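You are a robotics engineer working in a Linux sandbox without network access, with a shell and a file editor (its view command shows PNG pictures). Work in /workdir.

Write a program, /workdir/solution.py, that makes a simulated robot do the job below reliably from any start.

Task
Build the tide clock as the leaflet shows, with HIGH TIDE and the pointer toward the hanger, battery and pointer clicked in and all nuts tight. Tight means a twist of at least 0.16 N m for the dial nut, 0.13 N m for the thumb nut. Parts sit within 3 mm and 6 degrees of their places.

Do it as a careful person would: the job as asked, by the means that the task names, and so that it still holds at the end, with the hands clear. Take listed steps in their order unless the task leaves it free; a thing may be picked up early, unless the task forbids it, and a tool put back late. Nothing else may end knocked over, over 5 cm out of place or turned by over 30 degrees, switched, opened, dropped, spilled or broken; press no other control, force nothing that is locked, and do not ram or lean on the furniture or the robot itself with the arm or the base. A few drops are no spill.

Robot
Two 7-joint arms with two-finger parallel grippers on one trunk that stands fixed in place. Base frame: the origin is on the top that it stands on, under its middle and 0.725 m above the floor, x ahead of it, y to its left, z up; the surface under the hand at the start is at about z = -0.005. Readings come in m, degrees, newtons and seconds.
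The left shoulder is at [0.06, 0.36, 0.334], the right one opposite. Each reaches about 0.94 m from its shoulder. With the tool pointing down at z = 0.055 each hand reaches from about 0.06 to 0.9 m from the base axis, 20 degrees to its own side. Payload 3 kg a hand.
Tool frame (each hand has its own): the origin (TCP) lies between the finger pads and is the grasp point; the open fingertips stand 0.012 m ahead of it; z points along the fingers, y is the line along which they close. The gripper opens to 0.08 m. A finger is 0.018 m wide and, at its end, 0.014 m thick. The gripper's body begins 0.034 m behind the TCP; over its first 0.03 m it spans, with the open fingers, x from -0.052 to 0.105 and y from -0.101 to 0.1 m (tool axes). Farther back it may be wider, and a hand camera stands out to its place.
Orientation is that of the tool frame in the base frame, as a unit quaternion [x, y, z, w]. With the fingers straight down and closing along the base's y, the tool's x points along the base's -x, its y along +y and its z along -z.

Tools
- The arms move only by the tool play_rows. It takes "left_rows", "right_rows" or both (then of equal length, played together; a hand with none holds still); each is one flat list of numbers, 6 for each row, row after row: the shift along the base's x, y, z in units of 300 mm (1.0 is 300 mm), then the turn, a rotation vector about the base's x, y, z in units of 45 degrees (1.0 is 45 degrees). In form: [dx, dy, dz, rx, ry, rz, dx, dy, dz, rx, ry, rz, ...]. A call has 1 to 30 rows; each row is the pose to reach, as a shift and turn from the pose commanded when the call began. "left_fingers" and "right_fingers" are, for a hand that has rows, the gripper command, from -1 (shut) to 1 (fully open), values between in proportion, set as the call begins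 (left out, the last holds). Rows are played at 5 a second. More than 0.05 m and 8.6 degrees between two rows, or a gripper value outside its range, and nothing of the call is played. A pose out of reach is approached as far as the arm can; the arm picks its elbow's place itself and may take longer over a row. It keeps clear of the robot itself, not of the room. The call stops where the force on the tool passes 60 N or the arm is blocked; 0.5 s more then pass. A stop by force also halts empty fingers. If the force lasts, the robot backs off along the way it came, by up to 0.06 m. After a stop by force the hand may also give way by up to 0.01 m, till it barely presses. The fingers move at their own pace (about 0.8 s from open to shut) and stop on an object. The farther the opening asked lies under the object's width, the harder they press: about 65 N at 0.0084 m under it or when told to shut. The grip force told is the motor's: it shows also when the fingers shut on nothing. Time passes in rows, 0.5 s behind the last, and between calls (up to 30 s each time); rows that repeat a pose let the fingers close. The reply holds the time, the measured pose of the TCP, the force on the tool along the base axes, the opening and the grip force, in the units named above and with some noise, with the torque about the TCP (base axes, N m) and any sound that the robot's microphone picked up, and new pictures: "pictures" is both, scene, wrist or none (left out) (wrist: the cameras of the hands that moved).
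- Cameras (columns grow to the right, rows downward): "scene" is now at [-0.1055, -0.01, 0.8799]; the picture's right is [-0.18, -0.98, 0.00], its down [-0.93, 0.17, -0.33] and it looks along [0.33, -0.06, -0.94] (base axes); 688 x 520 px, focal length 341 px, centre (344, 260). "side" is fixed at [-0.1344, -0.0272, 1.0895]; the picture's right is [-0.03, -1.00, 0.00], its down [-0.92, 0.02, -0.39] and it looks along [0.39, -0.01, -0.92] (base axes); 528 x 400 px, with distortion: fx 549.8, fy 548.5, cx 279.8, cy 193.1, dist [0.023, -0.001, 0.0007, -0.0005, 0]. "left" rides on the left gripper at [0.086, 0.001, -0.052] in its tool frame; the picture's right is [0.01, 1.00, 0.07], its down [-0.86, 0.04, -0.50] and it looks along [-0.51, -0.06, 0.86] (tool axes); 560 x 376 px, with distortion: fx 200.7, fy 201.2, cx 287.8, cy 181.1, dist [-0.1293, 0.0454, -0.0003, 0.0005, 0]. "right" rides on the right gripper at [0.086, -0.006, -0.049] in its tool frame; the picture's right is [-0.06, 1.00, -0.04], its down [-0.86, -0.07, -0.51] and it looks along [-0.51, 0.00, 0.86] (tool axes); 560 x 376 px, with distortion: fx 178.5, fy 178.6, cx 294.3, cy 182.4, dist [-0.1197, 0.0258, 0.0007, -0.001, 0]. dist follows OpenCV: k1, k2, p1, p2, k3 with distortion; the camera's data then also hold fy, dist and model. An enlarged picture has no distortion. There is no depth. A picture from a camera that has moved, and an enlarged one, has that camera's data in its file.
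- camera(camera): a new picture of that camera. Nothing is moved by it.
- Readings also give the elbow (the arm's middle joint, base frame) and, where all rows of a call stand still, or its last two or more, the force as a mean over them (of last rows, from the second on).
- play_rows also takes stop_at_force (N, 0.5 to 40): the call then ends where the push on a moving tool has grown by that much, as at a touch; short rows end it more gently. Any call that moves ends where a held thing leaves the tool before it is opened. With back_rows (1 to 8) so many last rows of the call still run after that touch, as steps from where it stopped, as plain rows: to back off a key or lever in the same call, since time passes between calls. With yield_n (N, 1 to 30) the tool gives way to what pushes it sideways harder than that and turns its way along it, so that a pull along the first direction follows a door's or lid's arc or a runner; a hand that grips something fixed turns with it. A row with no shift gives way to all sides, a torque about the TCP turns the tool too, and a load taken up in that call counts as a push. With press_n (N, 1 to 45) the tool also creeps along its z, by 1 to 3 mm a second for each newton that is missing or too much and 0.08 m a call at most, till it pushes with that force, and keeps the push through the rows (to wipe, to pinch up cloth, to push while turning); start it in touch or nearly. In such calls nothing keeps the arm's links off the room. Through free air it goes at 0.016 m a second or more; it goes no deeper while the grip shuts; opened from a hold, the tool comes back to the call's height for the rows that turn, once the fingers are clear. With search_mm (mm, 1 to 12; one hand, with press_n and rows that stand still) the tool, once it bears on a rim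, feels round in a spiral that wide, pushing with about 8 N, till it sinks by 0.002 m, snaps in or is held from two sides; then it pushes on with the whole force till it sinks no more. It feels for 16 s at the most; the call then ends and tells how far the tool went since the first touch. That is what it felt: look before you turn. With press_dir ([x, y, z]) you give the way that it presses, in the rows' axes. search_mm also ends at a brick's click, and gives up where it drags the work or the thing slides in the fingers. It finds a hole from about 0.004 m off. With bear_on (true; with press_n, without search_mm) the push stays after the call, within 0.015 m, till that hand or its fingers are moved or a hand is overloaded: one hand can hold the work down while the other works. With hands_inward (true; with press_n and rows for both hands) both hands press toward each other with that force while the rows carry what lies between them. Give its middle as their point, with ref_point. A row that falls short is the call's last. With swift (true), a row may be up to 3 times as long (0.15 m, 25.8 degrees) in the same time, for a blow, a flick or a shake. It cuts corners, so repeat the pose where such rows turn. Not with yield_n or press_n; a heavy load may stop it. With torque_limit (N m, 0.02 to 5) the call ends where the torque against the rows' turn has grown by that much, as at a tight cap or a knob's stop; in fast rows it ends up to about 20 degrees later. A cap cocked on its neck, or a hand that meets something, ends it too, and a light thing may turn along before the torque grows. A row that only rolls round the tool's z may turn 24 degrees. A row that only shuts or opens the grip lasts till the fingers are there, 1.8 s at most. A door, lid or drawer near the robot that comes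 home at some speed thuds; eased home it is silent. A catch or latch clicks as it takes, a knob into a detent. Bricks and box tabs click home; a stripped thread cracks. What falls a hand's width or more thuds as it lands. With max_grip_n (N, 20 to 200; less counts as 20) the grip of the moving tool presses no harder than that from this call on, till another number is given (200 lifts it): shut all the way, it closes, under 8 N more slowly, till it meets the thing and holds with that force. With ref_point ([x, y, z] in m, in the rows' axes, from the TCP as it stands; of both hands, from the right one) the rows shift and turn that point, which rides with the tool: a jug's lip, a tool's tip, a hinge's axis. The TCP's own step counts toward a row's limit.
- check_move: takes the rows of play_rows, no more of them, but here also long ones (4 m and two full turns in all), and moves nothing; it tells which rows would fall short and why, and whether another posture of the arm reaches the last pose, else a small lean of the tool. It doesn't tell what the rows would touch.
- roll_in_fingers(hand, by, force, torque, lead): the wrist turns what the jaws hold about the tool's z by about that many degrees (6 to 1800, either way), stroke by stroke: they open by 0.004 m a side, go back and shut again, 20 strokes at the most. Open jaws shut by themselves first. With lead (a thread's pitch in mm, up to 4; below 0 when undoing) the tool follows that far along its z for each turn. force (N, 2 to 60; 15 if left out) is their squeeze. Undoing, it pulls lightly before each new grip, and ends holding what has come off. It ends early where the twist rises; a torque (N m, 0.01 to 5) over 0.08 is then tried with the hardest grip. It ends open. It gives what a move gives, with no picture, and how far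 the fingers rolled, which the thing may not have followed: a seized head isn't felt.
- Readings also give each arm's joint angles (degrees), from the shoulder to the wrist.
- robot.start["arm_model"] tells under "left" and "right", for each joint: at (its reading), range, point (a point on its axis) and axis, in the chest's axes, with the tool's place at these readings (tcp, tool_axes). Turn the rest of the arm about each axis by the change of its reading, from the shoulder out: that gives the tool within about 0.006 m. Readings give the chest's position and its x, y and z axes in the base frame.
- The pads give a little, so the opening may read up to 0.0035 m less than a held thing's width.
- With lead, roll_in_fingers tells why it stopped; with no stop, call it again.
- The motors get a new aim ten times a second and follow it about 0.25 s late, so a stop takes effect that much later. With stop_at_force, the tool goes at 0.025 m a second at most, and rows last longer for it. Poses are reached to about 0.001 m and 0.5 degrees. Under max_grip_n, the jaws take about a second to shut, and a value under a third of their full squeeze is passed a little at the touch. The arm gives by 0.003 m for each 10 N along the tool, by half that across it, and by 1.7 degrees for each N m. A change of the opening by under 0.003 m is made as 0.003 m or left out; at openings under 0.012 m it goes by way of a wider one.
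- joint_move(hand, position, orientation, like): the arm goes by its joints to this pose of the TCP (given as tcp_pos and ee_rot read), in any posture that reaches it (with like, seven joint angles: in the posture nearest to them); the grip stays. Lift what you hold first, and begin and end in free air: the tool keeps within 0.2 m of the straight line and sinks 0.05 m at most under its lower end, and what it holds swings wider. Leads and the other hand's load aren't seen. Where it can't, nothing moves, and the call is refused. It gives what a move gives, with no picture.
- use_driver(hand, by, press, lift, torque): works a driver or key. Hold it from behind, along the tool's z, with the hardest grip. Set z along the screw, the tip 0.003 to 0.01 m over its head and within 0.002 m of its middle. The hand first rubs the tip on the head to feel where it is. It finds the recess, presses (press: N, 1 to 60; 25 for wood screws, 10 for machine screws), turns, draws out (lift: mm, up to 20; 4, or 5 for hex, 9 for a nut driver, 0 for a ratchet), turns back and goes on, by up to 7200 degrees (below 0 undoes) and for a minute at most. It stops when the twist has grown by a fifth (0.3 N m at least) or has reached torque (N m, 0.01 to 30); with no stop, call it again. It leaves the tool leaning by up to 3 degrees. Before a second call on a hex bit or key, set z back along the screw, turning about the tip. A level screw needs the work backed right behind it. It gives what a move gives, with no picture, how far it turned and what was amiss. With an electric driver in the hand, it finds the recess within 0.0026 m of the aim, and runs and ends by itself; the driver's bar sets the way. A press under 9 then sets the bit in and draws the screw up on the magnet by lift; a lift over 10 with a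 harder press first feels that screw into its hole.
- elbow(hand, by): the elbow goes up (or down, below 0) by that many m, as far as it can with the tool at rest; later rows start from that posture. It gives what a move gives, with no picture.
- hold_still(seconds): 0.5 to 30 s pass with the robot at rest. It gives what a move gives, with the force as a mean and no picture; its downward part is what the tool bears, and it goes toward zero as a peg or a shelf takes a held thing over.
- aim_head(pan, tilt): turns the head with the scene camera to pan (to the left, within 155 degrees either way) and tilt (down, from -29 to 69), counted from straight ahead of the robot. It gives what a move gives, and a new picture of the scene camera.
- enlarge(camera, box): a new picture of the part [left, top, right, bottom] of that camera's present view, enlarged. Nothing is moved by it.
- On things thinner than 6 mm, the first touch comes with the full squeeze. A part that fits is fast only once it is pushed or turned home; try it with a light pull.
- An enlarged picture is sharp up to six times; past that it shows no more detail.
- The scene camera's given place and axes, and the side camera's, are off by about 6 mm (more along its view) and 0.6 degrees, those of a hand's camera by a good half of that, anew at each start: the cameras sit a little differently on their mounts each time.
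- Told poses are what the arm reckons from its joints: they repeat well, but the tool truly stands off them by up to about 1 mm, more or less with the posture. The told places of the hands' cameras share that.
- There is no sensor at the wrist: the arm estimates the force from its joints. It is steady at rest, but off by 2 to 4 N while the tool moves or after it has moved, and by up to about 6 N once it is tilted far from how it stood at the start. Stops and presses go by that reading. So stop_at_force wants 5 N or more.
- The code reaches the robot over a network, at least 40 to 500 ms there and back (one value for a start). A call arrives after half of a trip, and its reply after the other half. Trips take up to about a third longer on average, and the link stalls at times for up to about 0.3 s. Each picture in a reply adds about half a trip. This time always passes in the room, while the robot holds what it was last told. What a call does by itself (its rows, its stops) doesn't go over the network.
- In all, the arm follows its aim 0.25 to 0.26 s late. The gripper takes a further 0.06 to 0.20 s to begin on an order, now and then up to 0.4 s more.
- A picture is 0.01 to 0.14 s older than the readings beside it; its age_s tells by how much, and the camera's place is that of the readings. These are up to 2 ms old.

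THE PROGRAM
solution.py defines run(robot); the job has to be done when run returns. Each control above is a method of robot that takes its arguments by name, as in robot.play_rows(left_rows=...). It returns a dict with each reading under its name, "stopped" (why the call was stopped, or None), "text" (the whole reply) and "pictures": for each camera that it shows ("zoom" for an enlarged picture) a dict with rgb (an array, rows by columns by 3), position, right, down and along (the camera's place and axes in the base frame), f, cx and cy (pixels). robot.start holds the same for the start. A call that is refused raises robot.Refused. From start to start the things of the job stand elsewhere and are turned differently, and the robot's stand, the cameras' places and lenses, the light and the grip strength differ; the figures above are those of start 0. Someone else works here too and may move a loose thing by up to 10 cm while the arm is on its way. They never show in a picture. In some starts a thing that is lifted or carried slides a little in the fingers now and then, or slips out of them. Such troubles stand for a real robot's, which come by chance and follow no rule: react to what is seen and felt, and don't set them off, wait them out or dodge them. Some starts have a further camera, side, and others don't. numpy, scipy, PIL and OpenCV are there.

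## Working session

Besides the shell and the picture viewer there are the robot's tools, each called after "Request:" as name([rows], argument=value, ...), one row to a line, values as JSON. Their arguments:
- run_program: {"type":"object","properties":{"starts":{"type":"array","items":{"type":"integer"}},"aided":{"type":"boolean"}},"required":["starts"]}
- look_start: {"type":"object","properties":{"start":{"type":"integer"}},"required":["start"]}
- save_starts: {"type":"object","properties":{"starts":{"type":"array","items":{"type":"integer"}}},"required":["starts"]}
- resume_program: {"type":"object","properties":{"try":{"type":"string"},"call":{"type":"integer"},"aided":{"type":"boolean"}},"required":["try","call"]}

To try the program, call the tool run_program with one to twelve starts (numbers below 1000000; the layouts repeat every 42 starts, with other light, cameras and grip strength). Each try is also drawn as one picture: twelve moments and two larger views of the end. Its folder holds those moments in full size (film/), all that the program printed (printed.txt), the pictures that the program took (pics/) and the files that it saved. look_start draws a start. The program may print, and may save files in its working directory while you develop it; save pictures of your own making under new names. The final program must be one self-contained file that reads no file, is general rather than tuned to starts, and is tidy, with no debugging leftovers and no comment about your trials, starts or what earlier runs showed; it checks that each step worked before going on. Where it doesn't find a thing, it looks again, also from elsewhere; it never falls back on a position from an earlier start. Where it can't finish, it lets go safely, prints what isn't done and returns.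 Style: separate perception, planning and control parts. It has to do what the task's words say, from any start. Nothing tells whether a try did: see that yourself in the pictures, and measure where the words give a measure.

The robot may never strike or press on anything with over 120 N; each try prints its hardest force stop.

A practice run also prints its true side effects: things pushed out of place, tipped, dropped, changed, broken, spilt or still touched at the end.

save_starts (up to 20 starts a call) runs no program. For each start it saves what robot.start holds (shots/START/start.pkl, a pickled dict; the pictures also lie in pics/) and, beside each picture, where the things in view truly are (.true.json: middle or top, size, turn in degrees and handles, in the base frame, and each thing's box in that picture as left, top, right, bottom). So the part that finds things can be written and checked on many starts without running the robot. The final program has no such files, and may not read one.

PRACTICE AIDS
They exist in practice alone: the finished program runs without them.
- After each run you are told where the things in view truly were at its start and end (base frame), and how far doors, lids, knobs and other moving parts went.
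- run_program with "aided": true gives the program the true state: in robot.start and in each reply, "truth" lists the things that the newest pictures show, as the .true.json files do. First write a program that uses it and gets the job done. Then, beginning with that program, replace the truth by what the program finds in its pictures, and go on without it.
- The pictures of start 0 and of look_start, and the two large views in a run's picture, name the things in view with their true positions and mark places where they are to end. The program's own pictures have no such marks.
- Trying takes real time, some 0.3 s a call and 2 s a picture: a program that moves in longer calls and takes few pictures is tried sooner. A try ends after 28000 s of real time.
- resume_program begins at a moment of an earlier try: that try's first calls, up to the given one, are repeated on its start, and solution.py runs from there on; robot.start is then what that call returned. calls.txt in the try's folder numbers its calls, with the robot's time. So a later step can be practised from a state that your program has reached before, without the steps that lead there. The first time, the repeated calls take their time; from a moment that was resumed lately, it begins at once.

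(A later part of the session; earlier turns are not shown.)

View /tmp/m1.png

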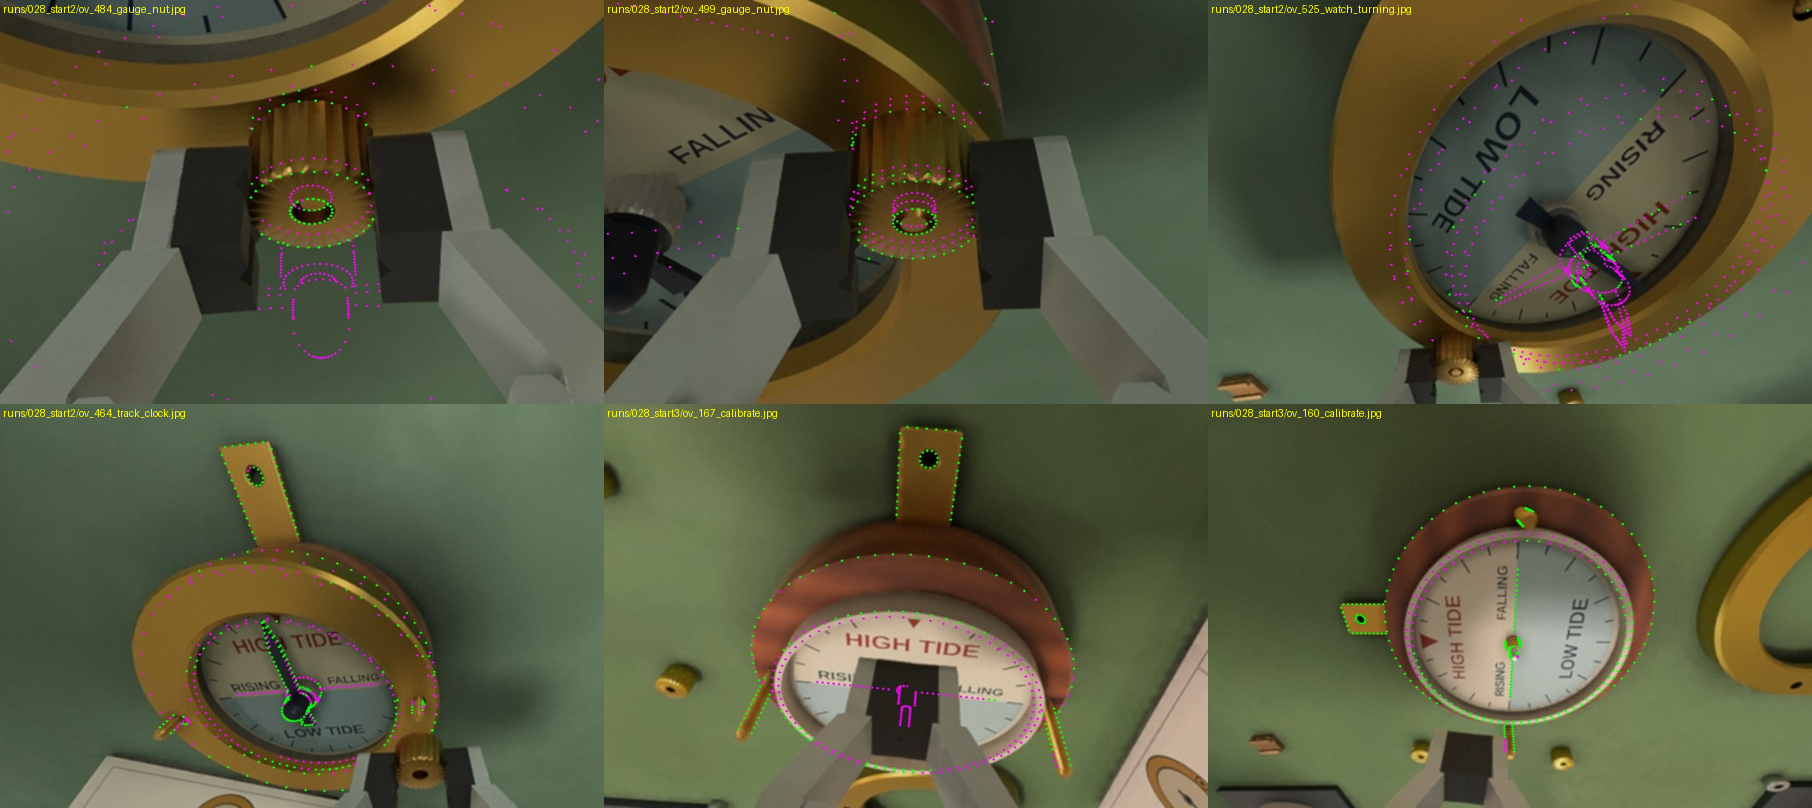

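```bash
cd /workdir && wc -l src/*.py && cat src/a_head.py src/b_shape.py src/c_models.py
```

```text
  108 src/a_head.py
  167 src/b_shape.py
  254 src/c_models.py
  182 src/d_fit.py
  205 src/e_spot.py
  223 src/g_room.py
  173 src/h_plan.py
  219 src/k_arm.py
  257 src/m_look.py
  297 src/p_job.py
 2085 total
"""Builds the tide clock: movement, battery, dial, dial nut, pointer, ring and two thumb nuts.

The file has five parts: geometry, part models, perception, planning, and control with the job.
Lengths are in metres, except in the part models, which are drawn in millimetres at nominal size.
"""
import itertools
import math
from dataclasses import dataclass, field, replace
from functools import cached_property, lru_cache

import cv2
import numpy as np
from scipy.spatial.transform import Rotation

MM = 0.001
HANDS = ("left", "right")
UP = np.array([0.0, 0.0, 1.0])


# ======================================================================================
# Geometry
# ======================================================================================

def vec(*values):
    return np.array(values, float)


def unit(v):
    return v / np.maximum(np.linalg.norm(v, axis=-1, keepdims=True), 1e-12)


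def wrap(angle, period=360.0):
    return (angle + period / 2) % period - period / 2


def turn(rotvec):
    """Rotation matrix of a rotation vector in degrees."""
    return cv2.Rodrigues(np.radians(np.asarray(rotvec, float)))[0]


def turn_between(start, end):
    """Rotation vector in degrees, in base axes, that takes one orientation to another."""
    return Rotation.from_matrix(end @ start.T).as_rotvec(degrees=True)


def heading(angle):
    return vec(math.cos(math.radians(angle)), math.sin(math.radians(angle)), 0)


def bearing(v):
    return math.degrees(math.atan2(v[1], v[0]))


def flat_distance(a, b):
    return math.hypot(a[0] - b[0], a[1] - b[1])


def pointing_down(yaw, pitch=0.0):
    """Tool orientation with its x axis at a heading, then pitched about the closing line."""
    return turn((0, 0, yaw)) @ np.diag([1.0, -1.0, -1.0]) @ turn((0, pitch, 0))


@dataclass
class Pose:
    p: np.ndarray
    R: np.ndarray = field(default_factory=lambda: np.eye(3))

    @staticmethod
    def upright(p, yaw=0.0):
        return Pose(np.array(p, float), turn((0, 0, yaw)))

    @property
    def yaw(self):
        return bearing(self.R[:, 0])

    @property
    def tilt(self):
        return math.degrees(math.acos(np.clip(self.R[2, 2], -1, 1)))

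    def __matmul__(self, other):
        return Pose(self.p + self.R @ other.p, self.R @ other.R)

    def inverse(self):
        return Pose(-self.R.T @ self.p, self.R.T)

    def apply(self, points):
        return np.asarray(points, float) @ self.R.T + self.p

    def local(self, points):
        return (np.asarray(points, float) - self.p) @ self.R

    def shifted(self, offset):
        return Pose(self.p + offset, self.R)

    def raised(self, height):
        return self.shifted(UP * height)

    def at_height(self, z):
        return self.raised(z - self.p[2])

    def nudged(self, step):
        """Shifted by step[:3] and turned about its own origin by step[3:6], in base axes."""
        return Pose(self.p + step[:3], turn(step[3:6]) @ self.R)

    def toward(self, other, share):
        return self.nudged(share * np.r_[other.p - self.p, turn_between(self.R, other.R)])


# ======================================================================================
# Part models
# ======================================================================================

def around(radius, z, count=12):
    a = (np.arange(count) + 0.5) * 2 * np.pi / count
    return np.c_[radius * np.cos(a), radius * np.sin(a), np.full(count, z)]


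def lattice(xs, ys, zs):
    return np.stack(np.meshgrid(xs, ys, zs, indexing="ij"), axis=-1).reshape(-1, 3).astype(float)


class Shape:
    """The drawing of a thing: samples of its edges and round outlines, of its colours, and its solids.

    Telling edges are the few that set the thing apart from a turned or a similar one.
    """

    def __init__(self):
        self.points = np.zeros((0, 3))
        self.tangents = np.zeros((0, 3))
        self.offsets = np.zeros(0)
        self.telling = np.zeros(0, bool)
        self.tubes = []
        self.boxes = []
        self.paints = []

    def _add(self, points, tangents, offset, telling):
        self.points = np.vstack([self.points, points])
        self.tangents = np.vstack([self.tangents, np.broadcast_to(tangents, points.shape)])
        self.offsets = np.r_[self.offsets, np.broadcast_to(offset, len(points))]
        self.telling = np.r_[self.telling, np.broadcast_to(telling, len(points))]
        return self

    def circle(self, radius, z, count, at=(0, 0), telling=False):
        return self._add(around(radius, z, count) + (*at, 0), np.cross(UP, around(1, 0, count)), 0.0, telling)

    def hoop(self, radius, centre, count):
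        """A circle about the x axis."""
        spokes = np.roll(around(1, 0, count), 1, axis=1)
        return self._add(radius * spokes + centre, np.cross((1, 0, 0), spokes), 0.0, False)

    def line(self, a, b, count, offset=0.0, telling=False):
        a, b = vec(*a), vec(*b)
        return self._add(a + np.outer((np.arange(count) + 0.5) / count, b - a), unit(b - a), offset, telling)

    def rod(self, a, b, radius, count, telling=False):
        """Both flanks of a cylinder, which lie wherever the line of sight grazes it."""
        return self.line(a, b, count, radius, telling).line(a, b, count, -radius, telling)

    def ball(self, radius, z, count):
        """The outline of a ball on the z axis."""
        return self._add(np.tile(UP * z, (count, 1)), around(1, 0, count), radius, False)

    def tube(self, inner, outer, low, high, at=(0, 0)):
        self.tubes.append((at[0], at[1], inner, outer, low, high))
        return self

    def box(self, corner, opposite):
        self.boxes.append((np.minimum(corner, opposite), np.maximum(corner, opposite)))
        return self

    def paint(self, colour, *points):
        """Notes where a colour shows. The first two paints of a shape must hold however it is turned."""
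        self.paints.append((colour, np.vstack(points)))
        return self

    def join(self, other, offset=(0, 0, 0), yaw=0.0):
        """Takes in the edges and solids of another shape, which may be turned by a few degrees."""
        pose, (x, y, z) = Pose.upright(offset, yaw), offset
        self.tubes += [(a + x, b + y, inner, outer, low + z, high + z) for a, b, inner, outer, low, high in other.tubes]
        self.boxes += [(low + offset, high + offset) for low, high in other.boxes]
        return self._add(pose.apply(other.points), other.tangents @ pose.R.T, other.offsets, other.telling)

    def outline(self, eye):
        return self.points + unit(np.cross(self.tangents, eye - self.points)) * self.offsets[:, None]

    @cached_property
    def radius(self):
        return max([math.hypot(a, b) + outer for a, b, _, outer, _, _ in self.tubes]
                   + [math.hypot(*np.maximum(-low, high)[:2]) for low, high in self.boxes])

    @cached_property
    def height(self):
        return max([tube[5] for tube in self.tubes] + [high[2] for _, high in self.boxes])

    @cached_property
    def chunks(self):
        """The solids as the corners of convex pieces."""
        pieces = [lattice(*zip(low, high)) for low, high in self.boxes]
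        for a, b, inner, outer, low, high in self.tubes:
            rims = np.array([around(r, z, 24) + (a, b, 0) for r in (inner, outer) for z in (low, high)])
            pieces += [rims[:, [k - 1, k]] for k in range(24)] if inner else [rims]
        return [piece.reshape(-1, 3) for piece in pieces]

    def distance(self, points, horizon):
        """A lower bound of each point's distance from the solids, below 0 inside; rough beyond the horizon."""
        result = np.maximum(np.hypot(points[..., 0], points[..., 1]) - self.radius, points[..., 2] - self.height)
        near = result < horizon
        if near.any():
            x, y, z = points[near].T
            gaps = []
            for a, b, inner, outer, low, high in self.tubes:
                r = np.hypot(x - a, y - b)
                gaps.append(np.max([r - outer, inner - r if inner else r - outer, low - z, z - high], axis=0))
            for low, high in self.boxes:
                gaps.append(np.max([low[0] - x, x - high[0], low[1] - y, y - high[1], low[2] - z, z - high[2]], axis=0))
            result[near] = np.min(gaps, axis=0)
        return result

    def hides(self, points, eye):
        """Which points have a solid between them and the eye."""
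        ray = eye - points
        ray = np.where(np.abs(ray) < 1e-9, 1e-9, ray)
        start = 0.8 / np.linalg.norm(ray, axis=1)
        hidden = np.zeros(len(points), bool)
        for low, high in self.boxes:
            a, b = (low - points) / ray, (high - points) / ray
            hidden |= np.maximum(np.minimum(a, b).max(axis=1), start) < np.minimum(np.maximum(a, b).min(axis=1), 1)
        square = (ray[:, :2] ** 2).sum(axis=1)
        for x, y, inner, outer, low, high in self.tubes:
            nearest = (((x, y) - points[:, :2]) * ray[:, :2]).sum(axis=1) / square
            miss = ((points[:, :2] - (x, y) + nearest[:, None] * ray[:, :2]) ** 2).sum(axis=1)
            bore, whole = (np.sqrt(np.maximum(radius ** 2 - miss, 0) / square) for radius in (inner, outer))
            a, b = (low - points[:, 2]) / ray[:, 2], (high - points[:, 2]) / ray[:, 2]
            enters = np.max([np.minimum(a, b), nearest - whole, start], axis=0)
            leaves = np.minimum(np.minimum(np.maximum(a, b), nearest + whole), 1)
            hidden |= (enters < leaves) & ((enters < nearest - bore) | (leaves > nearest + bore))
        return hidden


@dataclass(eq=False)
class Body:
    """A shape at a place in the room; size is its scale against the nominal drawing."""
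    shape: Shape
    pose: Pose
    size: float = 1.0

    def to_room(self, points):
        return self.pose.apply(np.asarray(points, float) * (self.size * MM))

    def to_drawing(self, points):
        return self.pose.local(points) / (self.size * MM)

    def distance(self, points, horizon=0.04):
        return self.shape.distance(self.to_drawing(points), horizon / MM) * (self.size * MM)

    @property
    def edges(self):
        return self.to_room(self.shape.points)

    @property
    def radius(self):
        return self.shape.radius * self.size * MM

    @property
    def top(self):
        return self.pose.p[2] + self.shape.height * self.size * MM

    def at(self, pose):
        return Body(self.shape, pose, self.size)

    def nudged(self, step):
        return Body(self.shape, self.pose.nudged(step), self.size + step[6])


SIDES = (-1, 1)
STUD_X = 69.0


def draw_case():
    shape = Shape().tube(55.8, 78, 0, 33).tube(55.8, 80, 0, 31).tube(0, 80, 0, 6).box((-12, 78, 0), (12, 122, 6.5))
    shape.circle(80, 31, 72).circle(55.8, 33, 72)
    shape.circle(3.6, 6.7, 12, (0, 110), telling=True).line((-11, 122, 6.7), (11, 122, 6.7), 6, telling=True)
    for a in SIDES:
        stud = (a * STUD_X, 0)
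        shape.rod((*stud, 36), (*stud, 63), 2.9, 12, telling=True).tube(0, 2.6, 33, 66, stud)
        shape.line((a * 12, 82, 6.7), (a * 12, 121, 6.7), 12, telling=True)
        for b, edge in itertools.product(SIDES, (29.5, 32.5)):
            shape.line((a * 17, b * edge - 4, 10.7), (a * 28.5, b * edge - 4, 10.7), 3)
            shape.line((a * edge, b * 17 - 4, 10.7), (a * edge, b * 28.5 - 4, 10.7), 3)
    return (shape.paint("warm", around(60, 33), around(76, 33)).paint("table", around(100, 15, 16))
            .paint("not table", around(35, 33)).paint("brass", lattice((-8, 8), (98, 107, 117), 6.7))
            .paint("not table", lattice((-8, 8), (98, 107, 117), 6.7)))


def draw_movement():
    shape = Shape().box((-28.3, -32.3, 0), (28.3, 24.3, 10.4))
    shape.tube(0, 7.8, 0, 26.3).rod((0, 0, 12), (0, 0, 25), 8.1, 6).circle(8.1, 26.3, 24)
    shape.tube(0, 3.7, 0, 37.2).rod((0, 0, 27), (0, 0, 37), 4, 10, telling=True).circle(4, 26.4, 16, telling=True)
    shape.tube(0, 1.7, 0, 47).rod((0, 0, 39), (0, 0, 47), 2, 8, telling=True).circle(2, 38.5, 12, telling=True)
    for a in SIDES:
        for z in (0.3, 10.5):
            shape.line((a * 28.6, -31, z), (a * 28.6, 23, z), 14).line((-27, a * 28.6 - 4, z), (27, a * 28.6 - 4, z), 14)
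        shape.box((a * 26, -26.8, 10), (a * 28.3, -15.2, 19.9))
        for x in (25.8, 28.5):
            shape.line((a * x, -26, 20), (a * x, -16, 20), 6)
        for b in SIDES:
            shape.line((a * 26.2, b * 6 - 21, 20), (a * 27.8, b * 6 - 21, 20), 2)
            shape.box((a * 14, b * 7.4 - 21, 10), (a * 20, b * 10.3 - 21, 18))
    return (shape.paint("dark", around(21, 10)).paint("table", around(50, 5, 16))
            .paint("dark", lattice((-23, 23), (-29, 21), 10))
            .paint("not dark", lattice((-35, 35), (-8, 12), 5), lattice((-16, 16), (-40, 31), 5))
            .paint("brass", lattice(0, 0, (28, 31, 34))).paint("bright", lattice((-27, 27), (-24, -21, -18), 19.5)))


def draw_battery():
    shape = Shape().rod((-24, 0, 7), (24, 0, 7), 7, 24)
    for x in (-25, 11, 25):
        shape.hoop(7, (x, 0, 7), 28)
    for wide, high in ((6.3, 2.5), (4.8, 4.8), (2.5, 6.3)):
        shape.box((-24.8, -wide, 7 - high), (24.8, wide, 7 + high))
    return (shape.paint("blue", around(3.5, 7, 6)).paint("table", around(34, 7))
            .paint("blue", lattice((-21, -14, -7, 6), (-4, 4), 7)).paint("not blue", lattice((-32, 19), (-3, 3), 7))
            .paint("not table", lattice((17, 20), (-3, 0, 3), 7)))


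def draw_dial():
    shape = Shape().tube(60, 63, 0, 12).tube(4.2, 63, 0, 3)
    shape.circle(63, 12, 72).circle(60, 12, 72).circle(63, 0, 36).circle(4.2, 3, 16)
    for a in SIDES:
        shape.line((a * 7, 0, 3), (a * 46, 0, 3), 14, telling=True)
    half = lattice((-36, -24, 24, 36), (3, 16, 21), 3)
    return (shape.paint("pale", around(30, 6), around(55, 9)).paint("table", around(74, 6, 16))
            .paint("cream", half).paint("sky", half * (1, -1, 1)))


def draw_nut(radius, face, height, hole, colour):
    shape = Shape().tube(hole, radius - 0.5, 0, height - 0.5).rod((0, 0, 1), (0, 0, height - 1.5), radius, 8)
    shape.circle(face, height, 36).circle(hole, height, 24).circle(radius, 0.3, 24)
    return shape.paint(colour, around((hole + face) / 2, height)).paint("table", around(radius + 7, height / 2, 16))


def draw_pointer():
    shape = Shape().tube(0, 6.2, 0, 8).tube(0, 5, 0, 10.5).tube(0, 2, 0, 12.7)
    shape.box((-2.7, -17.7, 0.2), (2.7, 36, 1.5)).box((-0.3, 36, 0.2), (0.3, 50, 1.5))
    shape.rod((0, 0, 1), (0, 0, 6), 6.5, 8).circle(6.5, 0.2, 24).ball(6.5, 6.9, 32)
    for z in (0.1, 1.7):
        shape.line((-3, -18, z), (3, -18, z), 4)
        for a in SIDES:
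            shape.line((a * 3, 8, z), (a * 3, 35.7, z), 10).line((a * 3, 35.7, z), (0, 52, z), 6)
            shape.line((a * 2.7, -7, z), (a * 4, -18, z), 4)
    return (shape.paint("dark", around(3.5, 5, 6)).paint("not dark", around(14, 5, 16))
            .paint("dark", lattice(0, (-14, 14, 22, 30, 38), 1))
            .paint("not dark", lattice((-7, 7), (20, 30, 40), 1), lattice(0, (-26, -34), 1)))


def draw_ring():
    shape = Shape().tube(57.8, 78.1, 12, 19).tube(55.7, 79.3, 12, 16).tube(64, 79.3, 0, 16)
    shape.circle(79.3, 16, 72).circle(78.1, 19, 36).circle(55.7, 16.8, 72).circle(57.8, 19, 36).circle(79.3, 0, 36)
    for a in SIDES:
        shape.circle(3.1, 19, 16, (a * STUD_X, 0), telling=True)
    return (shape.paint("brass", around(59, 18), around(76, 18)).paint("table", around(92, 10, 16))
            .paint("table", around(44, 15)).paint("not brass", lattice((-STUD_X, STUD_X), (-1, 1), 19)))


def draw_rest():
    """The little cradle in which the battery or the pointer may lie, along x."""
    shape = Shape().box((-15, -13, 0), (15, 13, 6))
    for a in SIDES:
        shape.box((-15, a * 7.5, 6), (15, a * 11.5, 11))
        shape.line((a * 15, -12, 6), (a * 15, 12, 6), 10).line((a * 15, -12, 0.3), (a * 15, 12, 0.3), 10)
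        for y, z in ((13, 0.3), (13, 6), (11.5, 11), (7.5, 11)):
            shape.line((-14, a * y, z), (14, a * y, z), 10)
    return (shape.paint("warm", around(10, 8)).paint("table", around(27, 4, 16))
            .paint("warm", lattice((-12, 0, 12), (-10, 10), 9)).paint("table", lattice((-10, 0, 10), (-20, 20), 4)))


def draw_leaflet():
    """A board that leans back along +y."""
    shape = Shape()
    corners = [(-210, -96, 2), (210, -96, 2), (210, 92, 265), (-210, 92, 265)]
    for a, b in zip(corners, corners[1:] + corners[:1]):
        shape.line(a, b, 40)
    for share in np.arange(1, 21) / 20:
        shape.box((-209, 188 * share - 94, 0), (209, 97, 263 * share))
    xs = np.linspace(-195, 195, 9)
    return (shape.paint("not table", lattice(xs, -88, 12), lattice((-195, 195), -70, 38))
            .paint("table", lattice(xs, -110, 0)).paint("table", lattice((-226, 226), (-85, -70), 20)))


def draw_post():
    """The post that carries the head."""
    return Shape().tube(0, 50, -15, 55).box((-65, -24, 92), (66, 24, 124)).tube(0, 28, 0, 380, (-20, 0))


def draw_trunk():
    """The post and the feet of the arms, as far as they hide the table."""
    shape = draw_post()
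    for a in SIDES:
        shape.box((-110, a * 250, -15), (140, a * 470, 0)).box((-90, a * 270, 0), (90, a * 450, 50))
        shape.tube(0, 72, 0, 140, (60, a * 360)).tube(0, 58, 0, 380, (60, a * 360))
    return shape


def draw_column():
    """The room round an arm's foot and shoulder that the robot keeps its hands out of."""
    shape = Shape().tube(0, 96, -15, 146).tube(0, 66, 0, 400)
    for y in (-86, -43, 43, 86):
        shape.tube(0, 54, 290, 390, (0, y))
    return shape


def draw_walls(depth, width):
    """The walls behind and beside a table, about the table's middle."""
    shape = Shape().box((depth / 2, -2000, -100), (2000, 2000, 2000))
    for a in SIDES:
        shape.box((-2000, a * (width / 2 + 140), -100), (2000, a * 2000, 2000))
    return shape


@lru_cache(maxsize=None)
def draw_fingers(opening):
    """The fingers in the tool frame, at an opening in whole millimetres."""
    shape, half = Shape(), opening / 2
    for a in SIDES:
        shape.box((-9, a * half, -9), (9, a * (half + 14), 12))
        shape.box((-10, a * (half + 6), -21), (10, a * (half + 22), -9))
        shape.box((-10.5, a * (half + 12), -34), (10.5, a * (half + 31), -21))
    return shape


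def draw_palm():
    """The gripper's body with its camera, in the tool frame."""
    return (Shape().box((-22, -102, -100), (22, 102, -34)).box((-32, -102, -100), (32, 102, -60))
            .box((-53, -45, -110), (-22, 45, -50)).box((22, -24, -100), (110, 24, -42)))


@dataclass(frozen=True)
class Grip:
    """A way to hold a part, in its drawing: the spot between the fingertips, the width there, and the tool's turn."""
    spot: tuple
    width: float
    yaw: float
    cost: float = 0.0
    pitch: float = 0.0


def grips_all_round(tips, width):
    return [Grip((0, 0, tips), width, yaw) for yaw in range(0, 360, 15)]


def grips_on_wall(radius, tips, width):
    """Grips across a round wall; those far from the studs are best."""
    return [Grip((*(radius * heading(angle))[:2], tips), width, angle + 90 * a, 0.6 * abs(heading(angle)[0]))
            for angle in range(0, 360, 15) for a in SIDES]


@dataclass(eq=False)
class Kind:
    """A kind of thing. It looks the same after a turn by symmetry (0 if it is round), and lies at one of the heights.

    The grips are fit for putting it into the clock, the spare grips only for moving it about the table.
    """
    name: str
    shape: Shape
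    symmetry: float
    grips: list = field(default_factory=list)
    spare_grips: list = field(default_factory=list)
    heights: tuple = (0,)


@dataclass(eq=False)
class Thing:
    """One thing of a kind, where it was last seen, and how sure that sighting was."""
    kind: Kind
    body: Body
    score: float = 1.0


@dataclass(eq=False)
class Seat:
    """Where a part belongs, in the case's drawing.

    On its way down its foot may first meet something at the height entry, and it comes to rest at landing,
    from where it is pressed or screwed home. A part on the shaft follows the movement's play in the case.
    """
    name: str
    kind: Kind
    place: tuple
    entry: float
    landing: float
    on_shaft: bool = False


REST_FLOOR, REST_TOP = 6.0, 11.0
CASE = Kind("case", draw_case(), 360)
RING = Kind("ring", draw_ring(), 180, grips_on_wall(67.5, 6, 23.6))
DIAL = Kind("dial", draw_dial(), 360, grips_on_wall(61.5, 5, 3))
MOVEMENT = Kind("movement", draw_movement(), 360, grips_all_round(28, 8))
BATTERY = Kind("battery", draw_battery(), 360, [Grip((18.8 * a, 0, 4), 14, yaw) for a in SIDES for yaw in (0, 180)],
               [Grip((0, 0, 3), 50 if yaw % 180 else 14, yaw) for yaw in range(0, 360, 90)], (0, REST_FLOOR))
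POINTER = Kind("pointer", draw_pointer(), 360, [Grip((0, 0, 2.8), 12.5, yaw) for yaw in (90, 270)],
               grips_all_round(2.8, 12.5), (0, REST_FLOOR))
THUMB_NUT = Kind("thumb nut", draw_nut(10.3, 9.8, 13, 3.25, "brass"), 0, grips_all_round(6, 20))
DIAL_NUT = Kind("dial nut", draw_nut(9.2, 8.45, 8.5, 4.28, "steel"), 0, grips_all_round(2.5, 17.5))
REST = Kind("rest", draw_rest(), 180)
KINDS = (RING, DIAL, MOVEMENT, BATTERY, POINTER, THUMB_NUT, DIAL_NUT, REST)

SEATS = (
    Seat("movement", MOVEMENT, (0, 0, 6), 10.7, 6),
    Seat("battery", BATTERY, (0, -21, 17.4), 27, 23.3, on_shaft=True),
    Seat("dial", DIAL, (0, 0, 32), 54, 32, on_shaft=True),
    Seat("dial nut", DIAL_NUT, (0, 0, 35), 54, 40.8, on_shaft=True),
    Seat("pointer", POINTER, (0, 0, 45.8), 54, 49, on_shaft=True),
    Seat("ring", RING, (0, 0, 33), 66, 33),
    Seat("first thumb nut", THUMB_NUT, (STUD_X, 0, 52), 66, 62.8),
    Seat("second thumb nut", THUMB_NUT, (-STUD_X, 0, 52), 66, 62.8),
)
RIM_HEIGHT = 33.0
LEAFLET = draw_leaflet()
TABLE_SIZE = (0.83, 1.25)
NOMINAL_LEVEL = -0.005
PALM = draw_palm()
ORIGIN = Pose(np.zeros(3))
POST, TRUNK = Body(draw_post(), ORIGIN), Body(draw_trunk(), ORIGIN)
SHOULDERS = {"left": vec(0.06, 0.36, 0.334), "right": vec(0.06, -0.36, 0.334)}
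COLUMNS = {hand: Body(draw_column(), Pose(SHOULDERS[hand]).at_height(0)) for hand in HANDS}
```

```bash
cd /workdir && cat src/d_fit.py src/e_spot.py
```

```text
# ======================================================================================
# Perception: fitting a model's edges to pictures
# ======================================================================================

def camera_pose(picture):
    axes = np.c_[picture["right"], picture["down"], picture["along"]]
    return Pose(vec(*picture["position"]), Rotation.from_matrix(axes).as_matrix())


class View:
    """An undistorted picture with its camera; error is the camera's offset from its told place."""

    def __init__(self, picture, error):
        self.rgb = np.ascontiguousarray(picture["rgb"])
        self.told = camera_pose(picture)
        self.focal = float(picture["f"])
        self.centre = vec(picture["cx"], picture["cy"]) - 0.5
        self.smooth = cv2.GaussianBlur(self.rgb.astype(np.float32), (0, 0), 0.8)
        self.correct(error)

    def correct(self, error):
        self.pose = self.told @ Pose(error[:3], turn(error[3:]))

    def project(self, points):
        local = self.pose.local(points)
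        return local[..., :2] / np.maximum(local[..., 2:], 1e-3) * self.focal + self.centre

    def pixels_per_metre(self, points):
        return self.focal / np.maximum(self.pose.local(points)[..., 2], 1e-3)

    def shows(self, pixels, border=2):
        rows, columns = self.rgb.shape[:2]
        return ((pixels[..., 0] >= border) & (pixels[..., 0] < columns - 1 - border)
                & (pixels[..., 1] >= border) & (pixels[..., 1] < rows - 1 - border))

    def sample(self, pixels):
        grid = pixels.reshape(len(pixels), -1, 2).astype(np.float32)
        colours = cv2.remap(self.smooth, grid, None, cv2.INTER_LINEAR, borderMode=cv2.BORDER_REPLICATE)
        return colours.reshape(pixels.shape[:-1] + (3,))

    def slide_to_height(self, point, z):
        """The point at height z that appears at the same pixel as the given one."""
        ray = point - self.pose.p
        return self.pose.p + ray * (z - self.pose.p[2]) / ray[2]

    def sees(self, points, bodies):
        """Which points lie in the picture and behind none of the bodies."""
        free = self.shows(self.project(points))
        for body in bodies:
            free &= ~body.shape.hides(body.to_drawing(points), body.to_drawing(self.pose.p))
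        return free


def contrast(before, after):
    """Step between two colours against their brightness; a change of hue counts more than a shadow."""
    step = after - before
    grey = step.mean(axis=-1)
    tint = step - grey[..., None]
    return np.sqrt(grey ** 2 + 2.0 * (tint ** 2).sum(axis=-1)), (before + after).mean(axis=-1) / 2 + 30.0


class Trace:
    """The visible edge samples of a body in one view."""

    def __init__(self, body, view, screens):
        self.view = view
        drawn = body.shape.outline(body.to_drawing(view.pose.p))
        room = body.to_room(drawn)
        self.index = np.flatnonzero(view.sees(room, [body, *screens]))
        self.drawn, room = drawn[self.index], room[self.index]
        self.pixels = view.project(room)
        ahead = room + body.shape.tangents[self.index] @ body.pose.R.T * 1e-4
        self.along = unit(view.project(ahead) - self.pixels)
        self.across = self.along[:, ::-1] * (1, -1)
        self.density = view.pixels_per_metre(room)

    def shift(self, body):
        """How far each sample moves across its edge, in pixels, with the body at another place."""
        return ((self.view.project(body.to_room(self.drawn)) - self.pixels) * self.across).sum(axis=1)

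    def support(self, pixels, width):
        """Mean evidence of edges for each set of sample places in pixels (sets by samples by 2)."""
        def strength(direction):
            step, level = contrast(self.view.sample(pixels - direction * width),
                                   self.view.sample(pixels + direction * width))
            return step / level
        evidence = np.maximum(strength(self.across) - strength(self.along), 0)
        return (evidence / (evidence + 0.12) * self.view.shows(pixels)).mean(axis=1)

    def nearest_edges(self, reach):
        """Offset in pixels from each sample to its likeliest edge within reach, and the trust in it."""
        spread = np.maximum(reach * self.density, 1.0)[:, None]
        half = int(min(2.5 * spread.max(), 45)) + 3
        steps = np.arange(-half, half + 1)
        line = self.pixels[:, None] + self.across[:, None] * steps[:, None]
        profile = np.mean([self.view.sample(line + self.along[:, None] * k) for k in (-3, -1.5, 0, 1.5, 3)], axis=0)
        slope, level = contrast(profile[:, :-2], profile[:, 2:])
        left, middle, right = slope[:, :-2], slope[:, 1:-1], slope[:, 2:]
        peak = (middle >= left) & (middle > right) & self.view.shows(line[:, 2:-2])
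        place = steps[2:-2] + 0.5 * (right - left) / np.maximum(2 * middle - left - right, 1e-6) * peak
        strength = (middle / level[:, 1:-1]) ** 2
        clear = peak * strength / (strength + 0.07 ** 2)
        trust = clear * np.exp(-0.5 * (place / spread) ** 2)
        best = (np.arange(len(trust)), (trust * strength ** 0.15).argmax(axis=1))
        return place[best], trust[best]


@dataclass
class Fit:
    body: Body
    camera_error: np.ndarray
    telling: np.ndarray
    trust: np.ndarray

    def score(self):
        """Share of the visible edge samples that the pictures bear out; less if the telling ones are missing."""
        if len(self.trust) < 4:
            return 0.0
        telling = self.trust[self.telling]
        return float(min(self.trust.mean(), 2 * telling.mean()) if len(telling) > 12 else self.trust.mean())


def search(body, view, span, turns=(0,), screens=(), cells=10):
    """The place within span in the level plane, and among some turns, where most edges are met."""
    ticks = np.linspace(-span, span, 2 * cells + 1)
    shifts = np.array([(x, y, 0) for x in ticks for y in ticks])
    best, found = -1.0, body
    for angle in turns:
        turned = body.nudged(vec(0, 0, 0, 0, 0, angle, 0))
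        trace = Trace(turned, view, screens)
        if len(trace.index) < 8:
            continue
        width = max(1.5, 0.8 * span / cells * trace.density.mean())
        support = trace.support(view.project(turned.to_room(trace.drawn) + shifts[:, None]), width)
        if support.max() > best:
            best, found = support.max(), turned.nudged(np.r_[shifts[support.argmax()], 0, 0, 0, 0])
    return found


def freedom(xy=0.01, z=0.0, tilt=0.0, yaw=0.0, size=0.0):
    """How far a fit may take a body from the guess (standard deviations)."""
    return vec(xy, xy, z, tilt, tilt, yaw, size)


def fit(body, views, free, screens=(), reach=(1.5, 0.8, 0.4, 0.25), camera=None):
    """Moves a body until its edges lie on those of the views.

    camera, as (error, freedom), lets the error shared by the views be solved along with it.
    """
    error, camera_free = camera or (np.zeros(6), np.zeros(6))
    sigma = np.r_[free, camera_free]
    active = np.flatnonzero(sigma)
    state = np.zeros(13)

    def placed(at):
        if camera:
            for view in views:
                view.correct(error + at[7:])
        return body.nudged(at)

    for radius in np.repeat(reach, 2) * MM:
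        now = placed(state)
        traces = [t for t in (Trace(now, view, screens) for view in views) if len(t.index)]
        if not traces:
            return Fit(now, error, np.zeros(0, bool), np.zeros(0))
        offset, trust = map(np.concatenate, zip(*(t.nearest_edges(radius) for t in traces)))
        noise = np.concatenate([np.maximum(radius * t.density, 1.0) for t in traces])
        slopes = []
        for k in active:
            probe = placed(state + np.eye(13)[k] * sigma[k] * 0.01)
            slopes.append(np.concatenate([t.shift(probe) for t in traces]) / 0.01)
        slopes = np.array(slopes).T
        step = np.zeros(len(active))
        for _ in range(4):
            weight = trust / (noise ** 2 + 4 * (offset - slopes @ step) ** 2)
            step = np.linalg.solve(slopes.T @ (slopes * weight[:, None]) + np.eye(len(active)),
                                   slopes.T @ (weight * offset) - state[active] / sigma[active])
        state[active] += step * sigma[active]
    telling = np.concatenate([body.shape.telling[t.index] for t in traces])
    return Fit(placed(state), error + state[7:], telling, trust)


# ======================================================================================
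# Perception: finding things by their colours
# ======================================================================================

def tones(rgb):
    """Redness, blueness and brightness, as logarithms so that light and colour cast only add to them."""
    log = np.log(rgb + 8.0)
    return np.stack([log[..., 0] - log[..., 1], log[..., 2] - log[..., 1], log.mean(axis=-1)], axis=-1)


def tint_gap(samples, tone):
    return np.linalg.norm((samples - tone)[..., :2], axis=-1)


def main_tone(samples, seed=None):
    """The commonest tone among samples, or the commonest near a seed."""
    tone = np.median(samples, axis=0) if seed is None else seed
    for reach in (0.15, 0.08, 0.05) if seed is None else (0.08, 0.05):
        near = tint_gap(samples, tone) < reach
        if near.mean() > 0.08:
            tone = np.median(samples[near], axis=0)
    return tone


@dataclass
class Table:
    """The table top, with x pointing at the wall behind it."""
    pose: Pose
    depth: float
    width: float

    def covers(self, points, margin=0.0):
        local = np.abs(self.pose.local(points))
        return (local[..., 0] < self.depth / 2 - margin) & (local[..., 1] < self.width / 2 - margin)

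    def places(self, spacing):
        xs, ys = (np.arange(-side / 2, side / 2, spacing) for side in (self.depth, self.width))
        return self.pose.apply(lattice(xs, ys, 0))


def find_table(view, level):
    """The rectangle of the even colour that lies before the robot."""
    xs, ys = np.arange(-0.45, 1.15, 0.005), np.arange(-1.0, 1.0, 0.005)
    plane = lattice(xs, ys, level).reshape(len(xs), len(ys), 3)
    pixels = view.project(plane)
    seen = tones(cv2.GaussianBlur(view.sample(pixels), (0, 0), 0.8))
    middle = (np.abs(plane[..., 0] - 0.3) < 0.2) & (np.abs(plane[..., 1]) < 0.3)
    tone = main_tone(seen[middle])
    outlines = []
    for tolerance in (0.085, 0.06, 0.04):
        mask = (tint_gap(seen, tone) < tolerance) & (np.abs(seen[..., 2] - tone[2]) < 0.7) & view.shows(pixels)
        mask = cv2.morphologyEx(mask.astype(np.uint8), cv2.MORPH_OPEN, np.ones((3, 3)))
        labels = cv2.connectedComponents(mask, connectivity=4)[1]
        top = (np.bincount(labels[middle], minlength=labels.max() + 1) > 50)[labels] & (labels > 0)
        centre, sides, angle = cv2.minAreaRect(plane[top][:, :2].astype(np.float32))
        depth, width = sides if abs(wrap(angle, 180)) < 45 else sides[::-1]
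        yaw = wrap(angle, 90)
        if depth > width:
            depth, width, yaw = width, depth, wrap(yaw + 90, 180)
        outlines.append(Table(Pose.upright((*centre, level), yaw), depth, width))
    return min(outlines, key=lambda table: math.dist((table.depth, table.width), TABLE_SIZE))


def rising(value, edge, width):
    return np.clip((value - edge) / width + 0.5, 0, 1)


def backdrop(seen, tone):
    """The table's tone all over a picture, following slow changes of the light."""
    small = seen[::4, ::4] - tone.astype(np.float32)
    bare = ((tint_gap(small, 0) < 0.08) & (np.abs(small[..., 2]) < 0.7)).astype(np.float32)
    local = cv2.GaussianBlur(small * bare[..., None], (0, 0), 12) / (cv2.GaussianBlur(bare, (0, 0), 12)[..., None] + 0.03)
    return cv2.resize(local, seen.shape[1::-1]) + tone.astype(np.float32)


class Colours:
    """How far each pixel of a view is of each named colour, judged against the table's tone."""

    def __init__(self, view, tone, screens):
        self.view = view
        seen = tones(view.smooth)
        red, blue, light = np.moveaxis(seen - backdrop(seen, tone), -1, 0)
        black = rising(-light, 0.95, 0.3)
        glare = rising(view.smooth[..., :2].min(axis=-1), 232, 20) * rising(light, 0.25, 0.2)
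        thing = np.max([rising(np.hypot(red, blue), 0.09, 0.08), black, glare], axis=0)
        grey = thing * rising(blue, 0.03, 0.1) * rising(-red, -0.38, 0.1) * rising(red, -0.22, 0.1)
        pale = thing * rising(light, 0.2, 0.2) * rising(blue, -0.03, 0.1) * rising(-red, -0.36, 0.1)
        self.maps = {
            "table": 1 - thing, "warm": rising(red, 0.27, 0.12), "pale": pale,
            "brass": np.maximum(rising(red, 0.1, 0.1) * rising(-blue, 0.12, 0.15) * rising(light, -0.6, 0.4), glare),
            "blue": rising(-red, 0.1, 0.12) * rising(blue, 0.18, 0.12),
            "dark": np.maximum(grey * rising(-light, -0.4, 0.5), black), "bright": rising(light, 0.3, 0.6),
            "cream": pale * rising(red - blue, -0.07, 0.12), "sky": pale * rising(blue - red, 0.07, 0.12),
            "steel": np.maximum(grey * rising(light, -0.3, 0.3), glare),
        }
        self.hidden = np.pad(np.zeros(red[2:, 2:].shape, np.uint8), 1, constant_values=1)
        self.screens = []
        for body in screens:
            self.hide(body)

    def hide(self, body):
        """Leaves out the pixels that a known body covers."""
        self.screens.append(body)
        for chunk in body.shape.chunks:
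            corners = body.to_room(chunk)
            if self.view.pose.local(corners)[:, 2].min() > 0.01:
                cv2.fillConvexPoly(self.hidden, cv2.convexHull(self.view.project(corners).round().astype(np.int32)), 1)

    def match(self, paints, places, yaw, size):
        """How well the paints of a shape agree with the picture at each place, from 0 to 1."""
        rows, columns = self.view.rgb.shape[:2]
        product, in_sight = 1.0, 0.0
        for colour, points in paints:
            pixels = self.view.project(places[:, None] + points @ turn((0, 0, yaw)).T * (size * MM))
            pixels = np.clip(pixels + 0.5, 0, (columns - 1, rows - 1)).astype(int)
            index = pixels[..., 1] * columns + pixels[..., 0]
            share, clear = self.maps[colour.removeprefix("not ")].ravel()[index], self.hidden.ravel()[index] == 0
            share = 1 - share if colour.startswith("not ") else share
            product = product * (((share * clear).sum(axis=1) + 0.01) / (clear.sum(axis=1) + 0.03) * 0.98 + 0.02)
            in_sight = in_sight + clear.mean(axis=1) / len(paints)
        return product ** (1 / len(paints)) * rising(in_sight, 0.45, 0.5)

    def peaks(self, shape, places, size, count):
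        """The places where a shape may lie, whichever way it is turned."""
        places = places[self.match(shape.paints[:1], places, 0, size) > 0.35]
        scores = self.match(shape.paints[:2], places, 0, size)
        for _ in range(count):
            if not len(places) or scores.max() < 0.45:
                return
            near = np.linalg.norm(places - places[scores.argmax()], axis=1) < np.clip(shape.radius * MM, 0.016, 0.03)
            yield places[near & (scores > 0.95 * scores.max())].mean(axis=0)
            scores[near] = 0


def patch(centre, span, spacing):
    ticks = np.arange(-span, span + spacing / 2, spacing)
    return lattice(ticks, ticks, 0) + centre


def examine(kind, colours, place, size):
    """The likeliest pose of a kind of thing near a place on the table, by its colours and then by its edges."""
    view, shape = colours.view, kind.shape
    places = patch(place, 9.6 * MM, 1.6 * MM)
    yaws = np.arange(0, max(kind.symmetry, 1), 3)
    scores = np.array([colours.match(shape.paints, places, yaw, size) for yaw in yaws])
    top, things = scores.max(), []
    while scores.max() >= 0.75 * top:
        turned, placed = np.unravel_index(scores.argmax(), scores.shape)
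        scores[np.abs(wrap(yaws - yaws[turned], kind.symmetry or 360)) < 70] = -1
        for height in kind.heights:
            foot = view.slide_to_height(places[placed], place[2] + height * size * MM)
            body = search(Body(shape, Pose.upright(foot, yaws[turned]), size), view, 4 * MM,
                          (-6, -3, 0, 3, 6) if kind.symmetry else (0,), colours.screens, cells=6)
            found = fit(body, [view], freedom(yaw=5 * bool(kind.symmetry)), colours.screens, reach=(1.5, 0.8, 0.5))
            agreement = colours.match(shape.paints, found.body.pose.p[None], found.body.pose.yaw, size)[0]
            things.append(Thing(kind, found.body, agreement * math.sqrt(found.score())))
    return max(things, key=lambda thing: thing.score)


def spot(kind, colours, places, size, count=3):
    """Sightings of a kind of thing among some places on the table."""
    places = places[colours.view.shows(colours.view.project(places))]
    return [examine(kind, colours, place, size) for place in colours.peaks(kind.shape, places, size, count)]


def surest(things, least=0.5):
    return max((thing for thing in things if thing.score >= least), key=lambda thing: thing.score, default=None)


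def triangulate(thing, level, from_above, from_aside, screens):
    """The place of a thing that was found in one view, made exact with a second one, and its score in that."""
    body, fits = thing.body, []
    for height in thing.kind.heights:
        foot = from_above.slide_to_height(body.pose.p, level + height * body.size * MM)
        fits.append(fit(body.at(Pose(foot, body.pose.R)), [from_above, from_aside],
                        freedom(z=1 * MM, yaw=3 * bool(thing.kind.symmetry)), screens))
    body = max(fits, key=Fit.score).body
    return body, fit(body, [from_aside], freedom(xy=0.2 * MM), screens, reach=(0.4,)).score()


def fit_camera(sightings, views, level, doubt):
    """Fits a body that stands at a level, give or take doubt, together with the error of the camera that saw it.

    The sightings are the body as it seemed to stand in the first views. Gives None if a view disagrees.
    """
    rows = [np.c_[np.eye(3), -view.told.R] for view, _ in zip(views, sightings)] + [np.diag([0, 0, 3, 0.3, 0.3, 0.2])]
    goals = [body.pose.p for body in sightings] + [vec(0, 0, 3 * level, 0, 0, 0)]
    x, y, _, *shift = np.linalg.lstsq(np.vstack(rows), np.concatenate(goals), rcond=None)[0]
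    body = sightings[0].at(Pose(vec(x, y, level), sightings[0].pose.R))
    found = fit(body, views, freedom(z=doubt, yaw=3, size=0.02), reach=(5, 3, 2, 1.2, 0.7, 0.4),
                camera=(np.r_[shift, 0, 0, 0], vec(0.004, 0.004, 0.006, 0.4, 0.4, 0.4)))
    worst = min(fit(found.body, [view], freedom(xy=0.2 * MM), reach=(0.6,)).score() for view in views)
    return found if worst > 0.45 else None


def find_leaflet(colours, table):
    """The leaflet, which stands near the middle of the table's far edge."""
    places = table.pose.apply(lattice(table.depth / 2 - np.arange(0.05, 0.24, 0.008), np.arange(-0.3, 0.3, 0.008), 0))
    trials = [(colours.match(LEAFLET.paints, places, yaw, size), yaw, size)
              for yaw in table.pose.yaw - 90 + np.arange(-12, 13, 2) for size in (0.92, 0.96, 1.0, 1.04, 1.08)]
    scores, yaw, size = max(trials, key=lambda trial: trial[0].max())
    rough = Body(LEAFLET, Pose.upright(places[scores.argmax()], yaw), size)
    return fit(rough, [colours.view], freedom(yaw=3, size=0.03), reach=(8, 5, 3)).body
```

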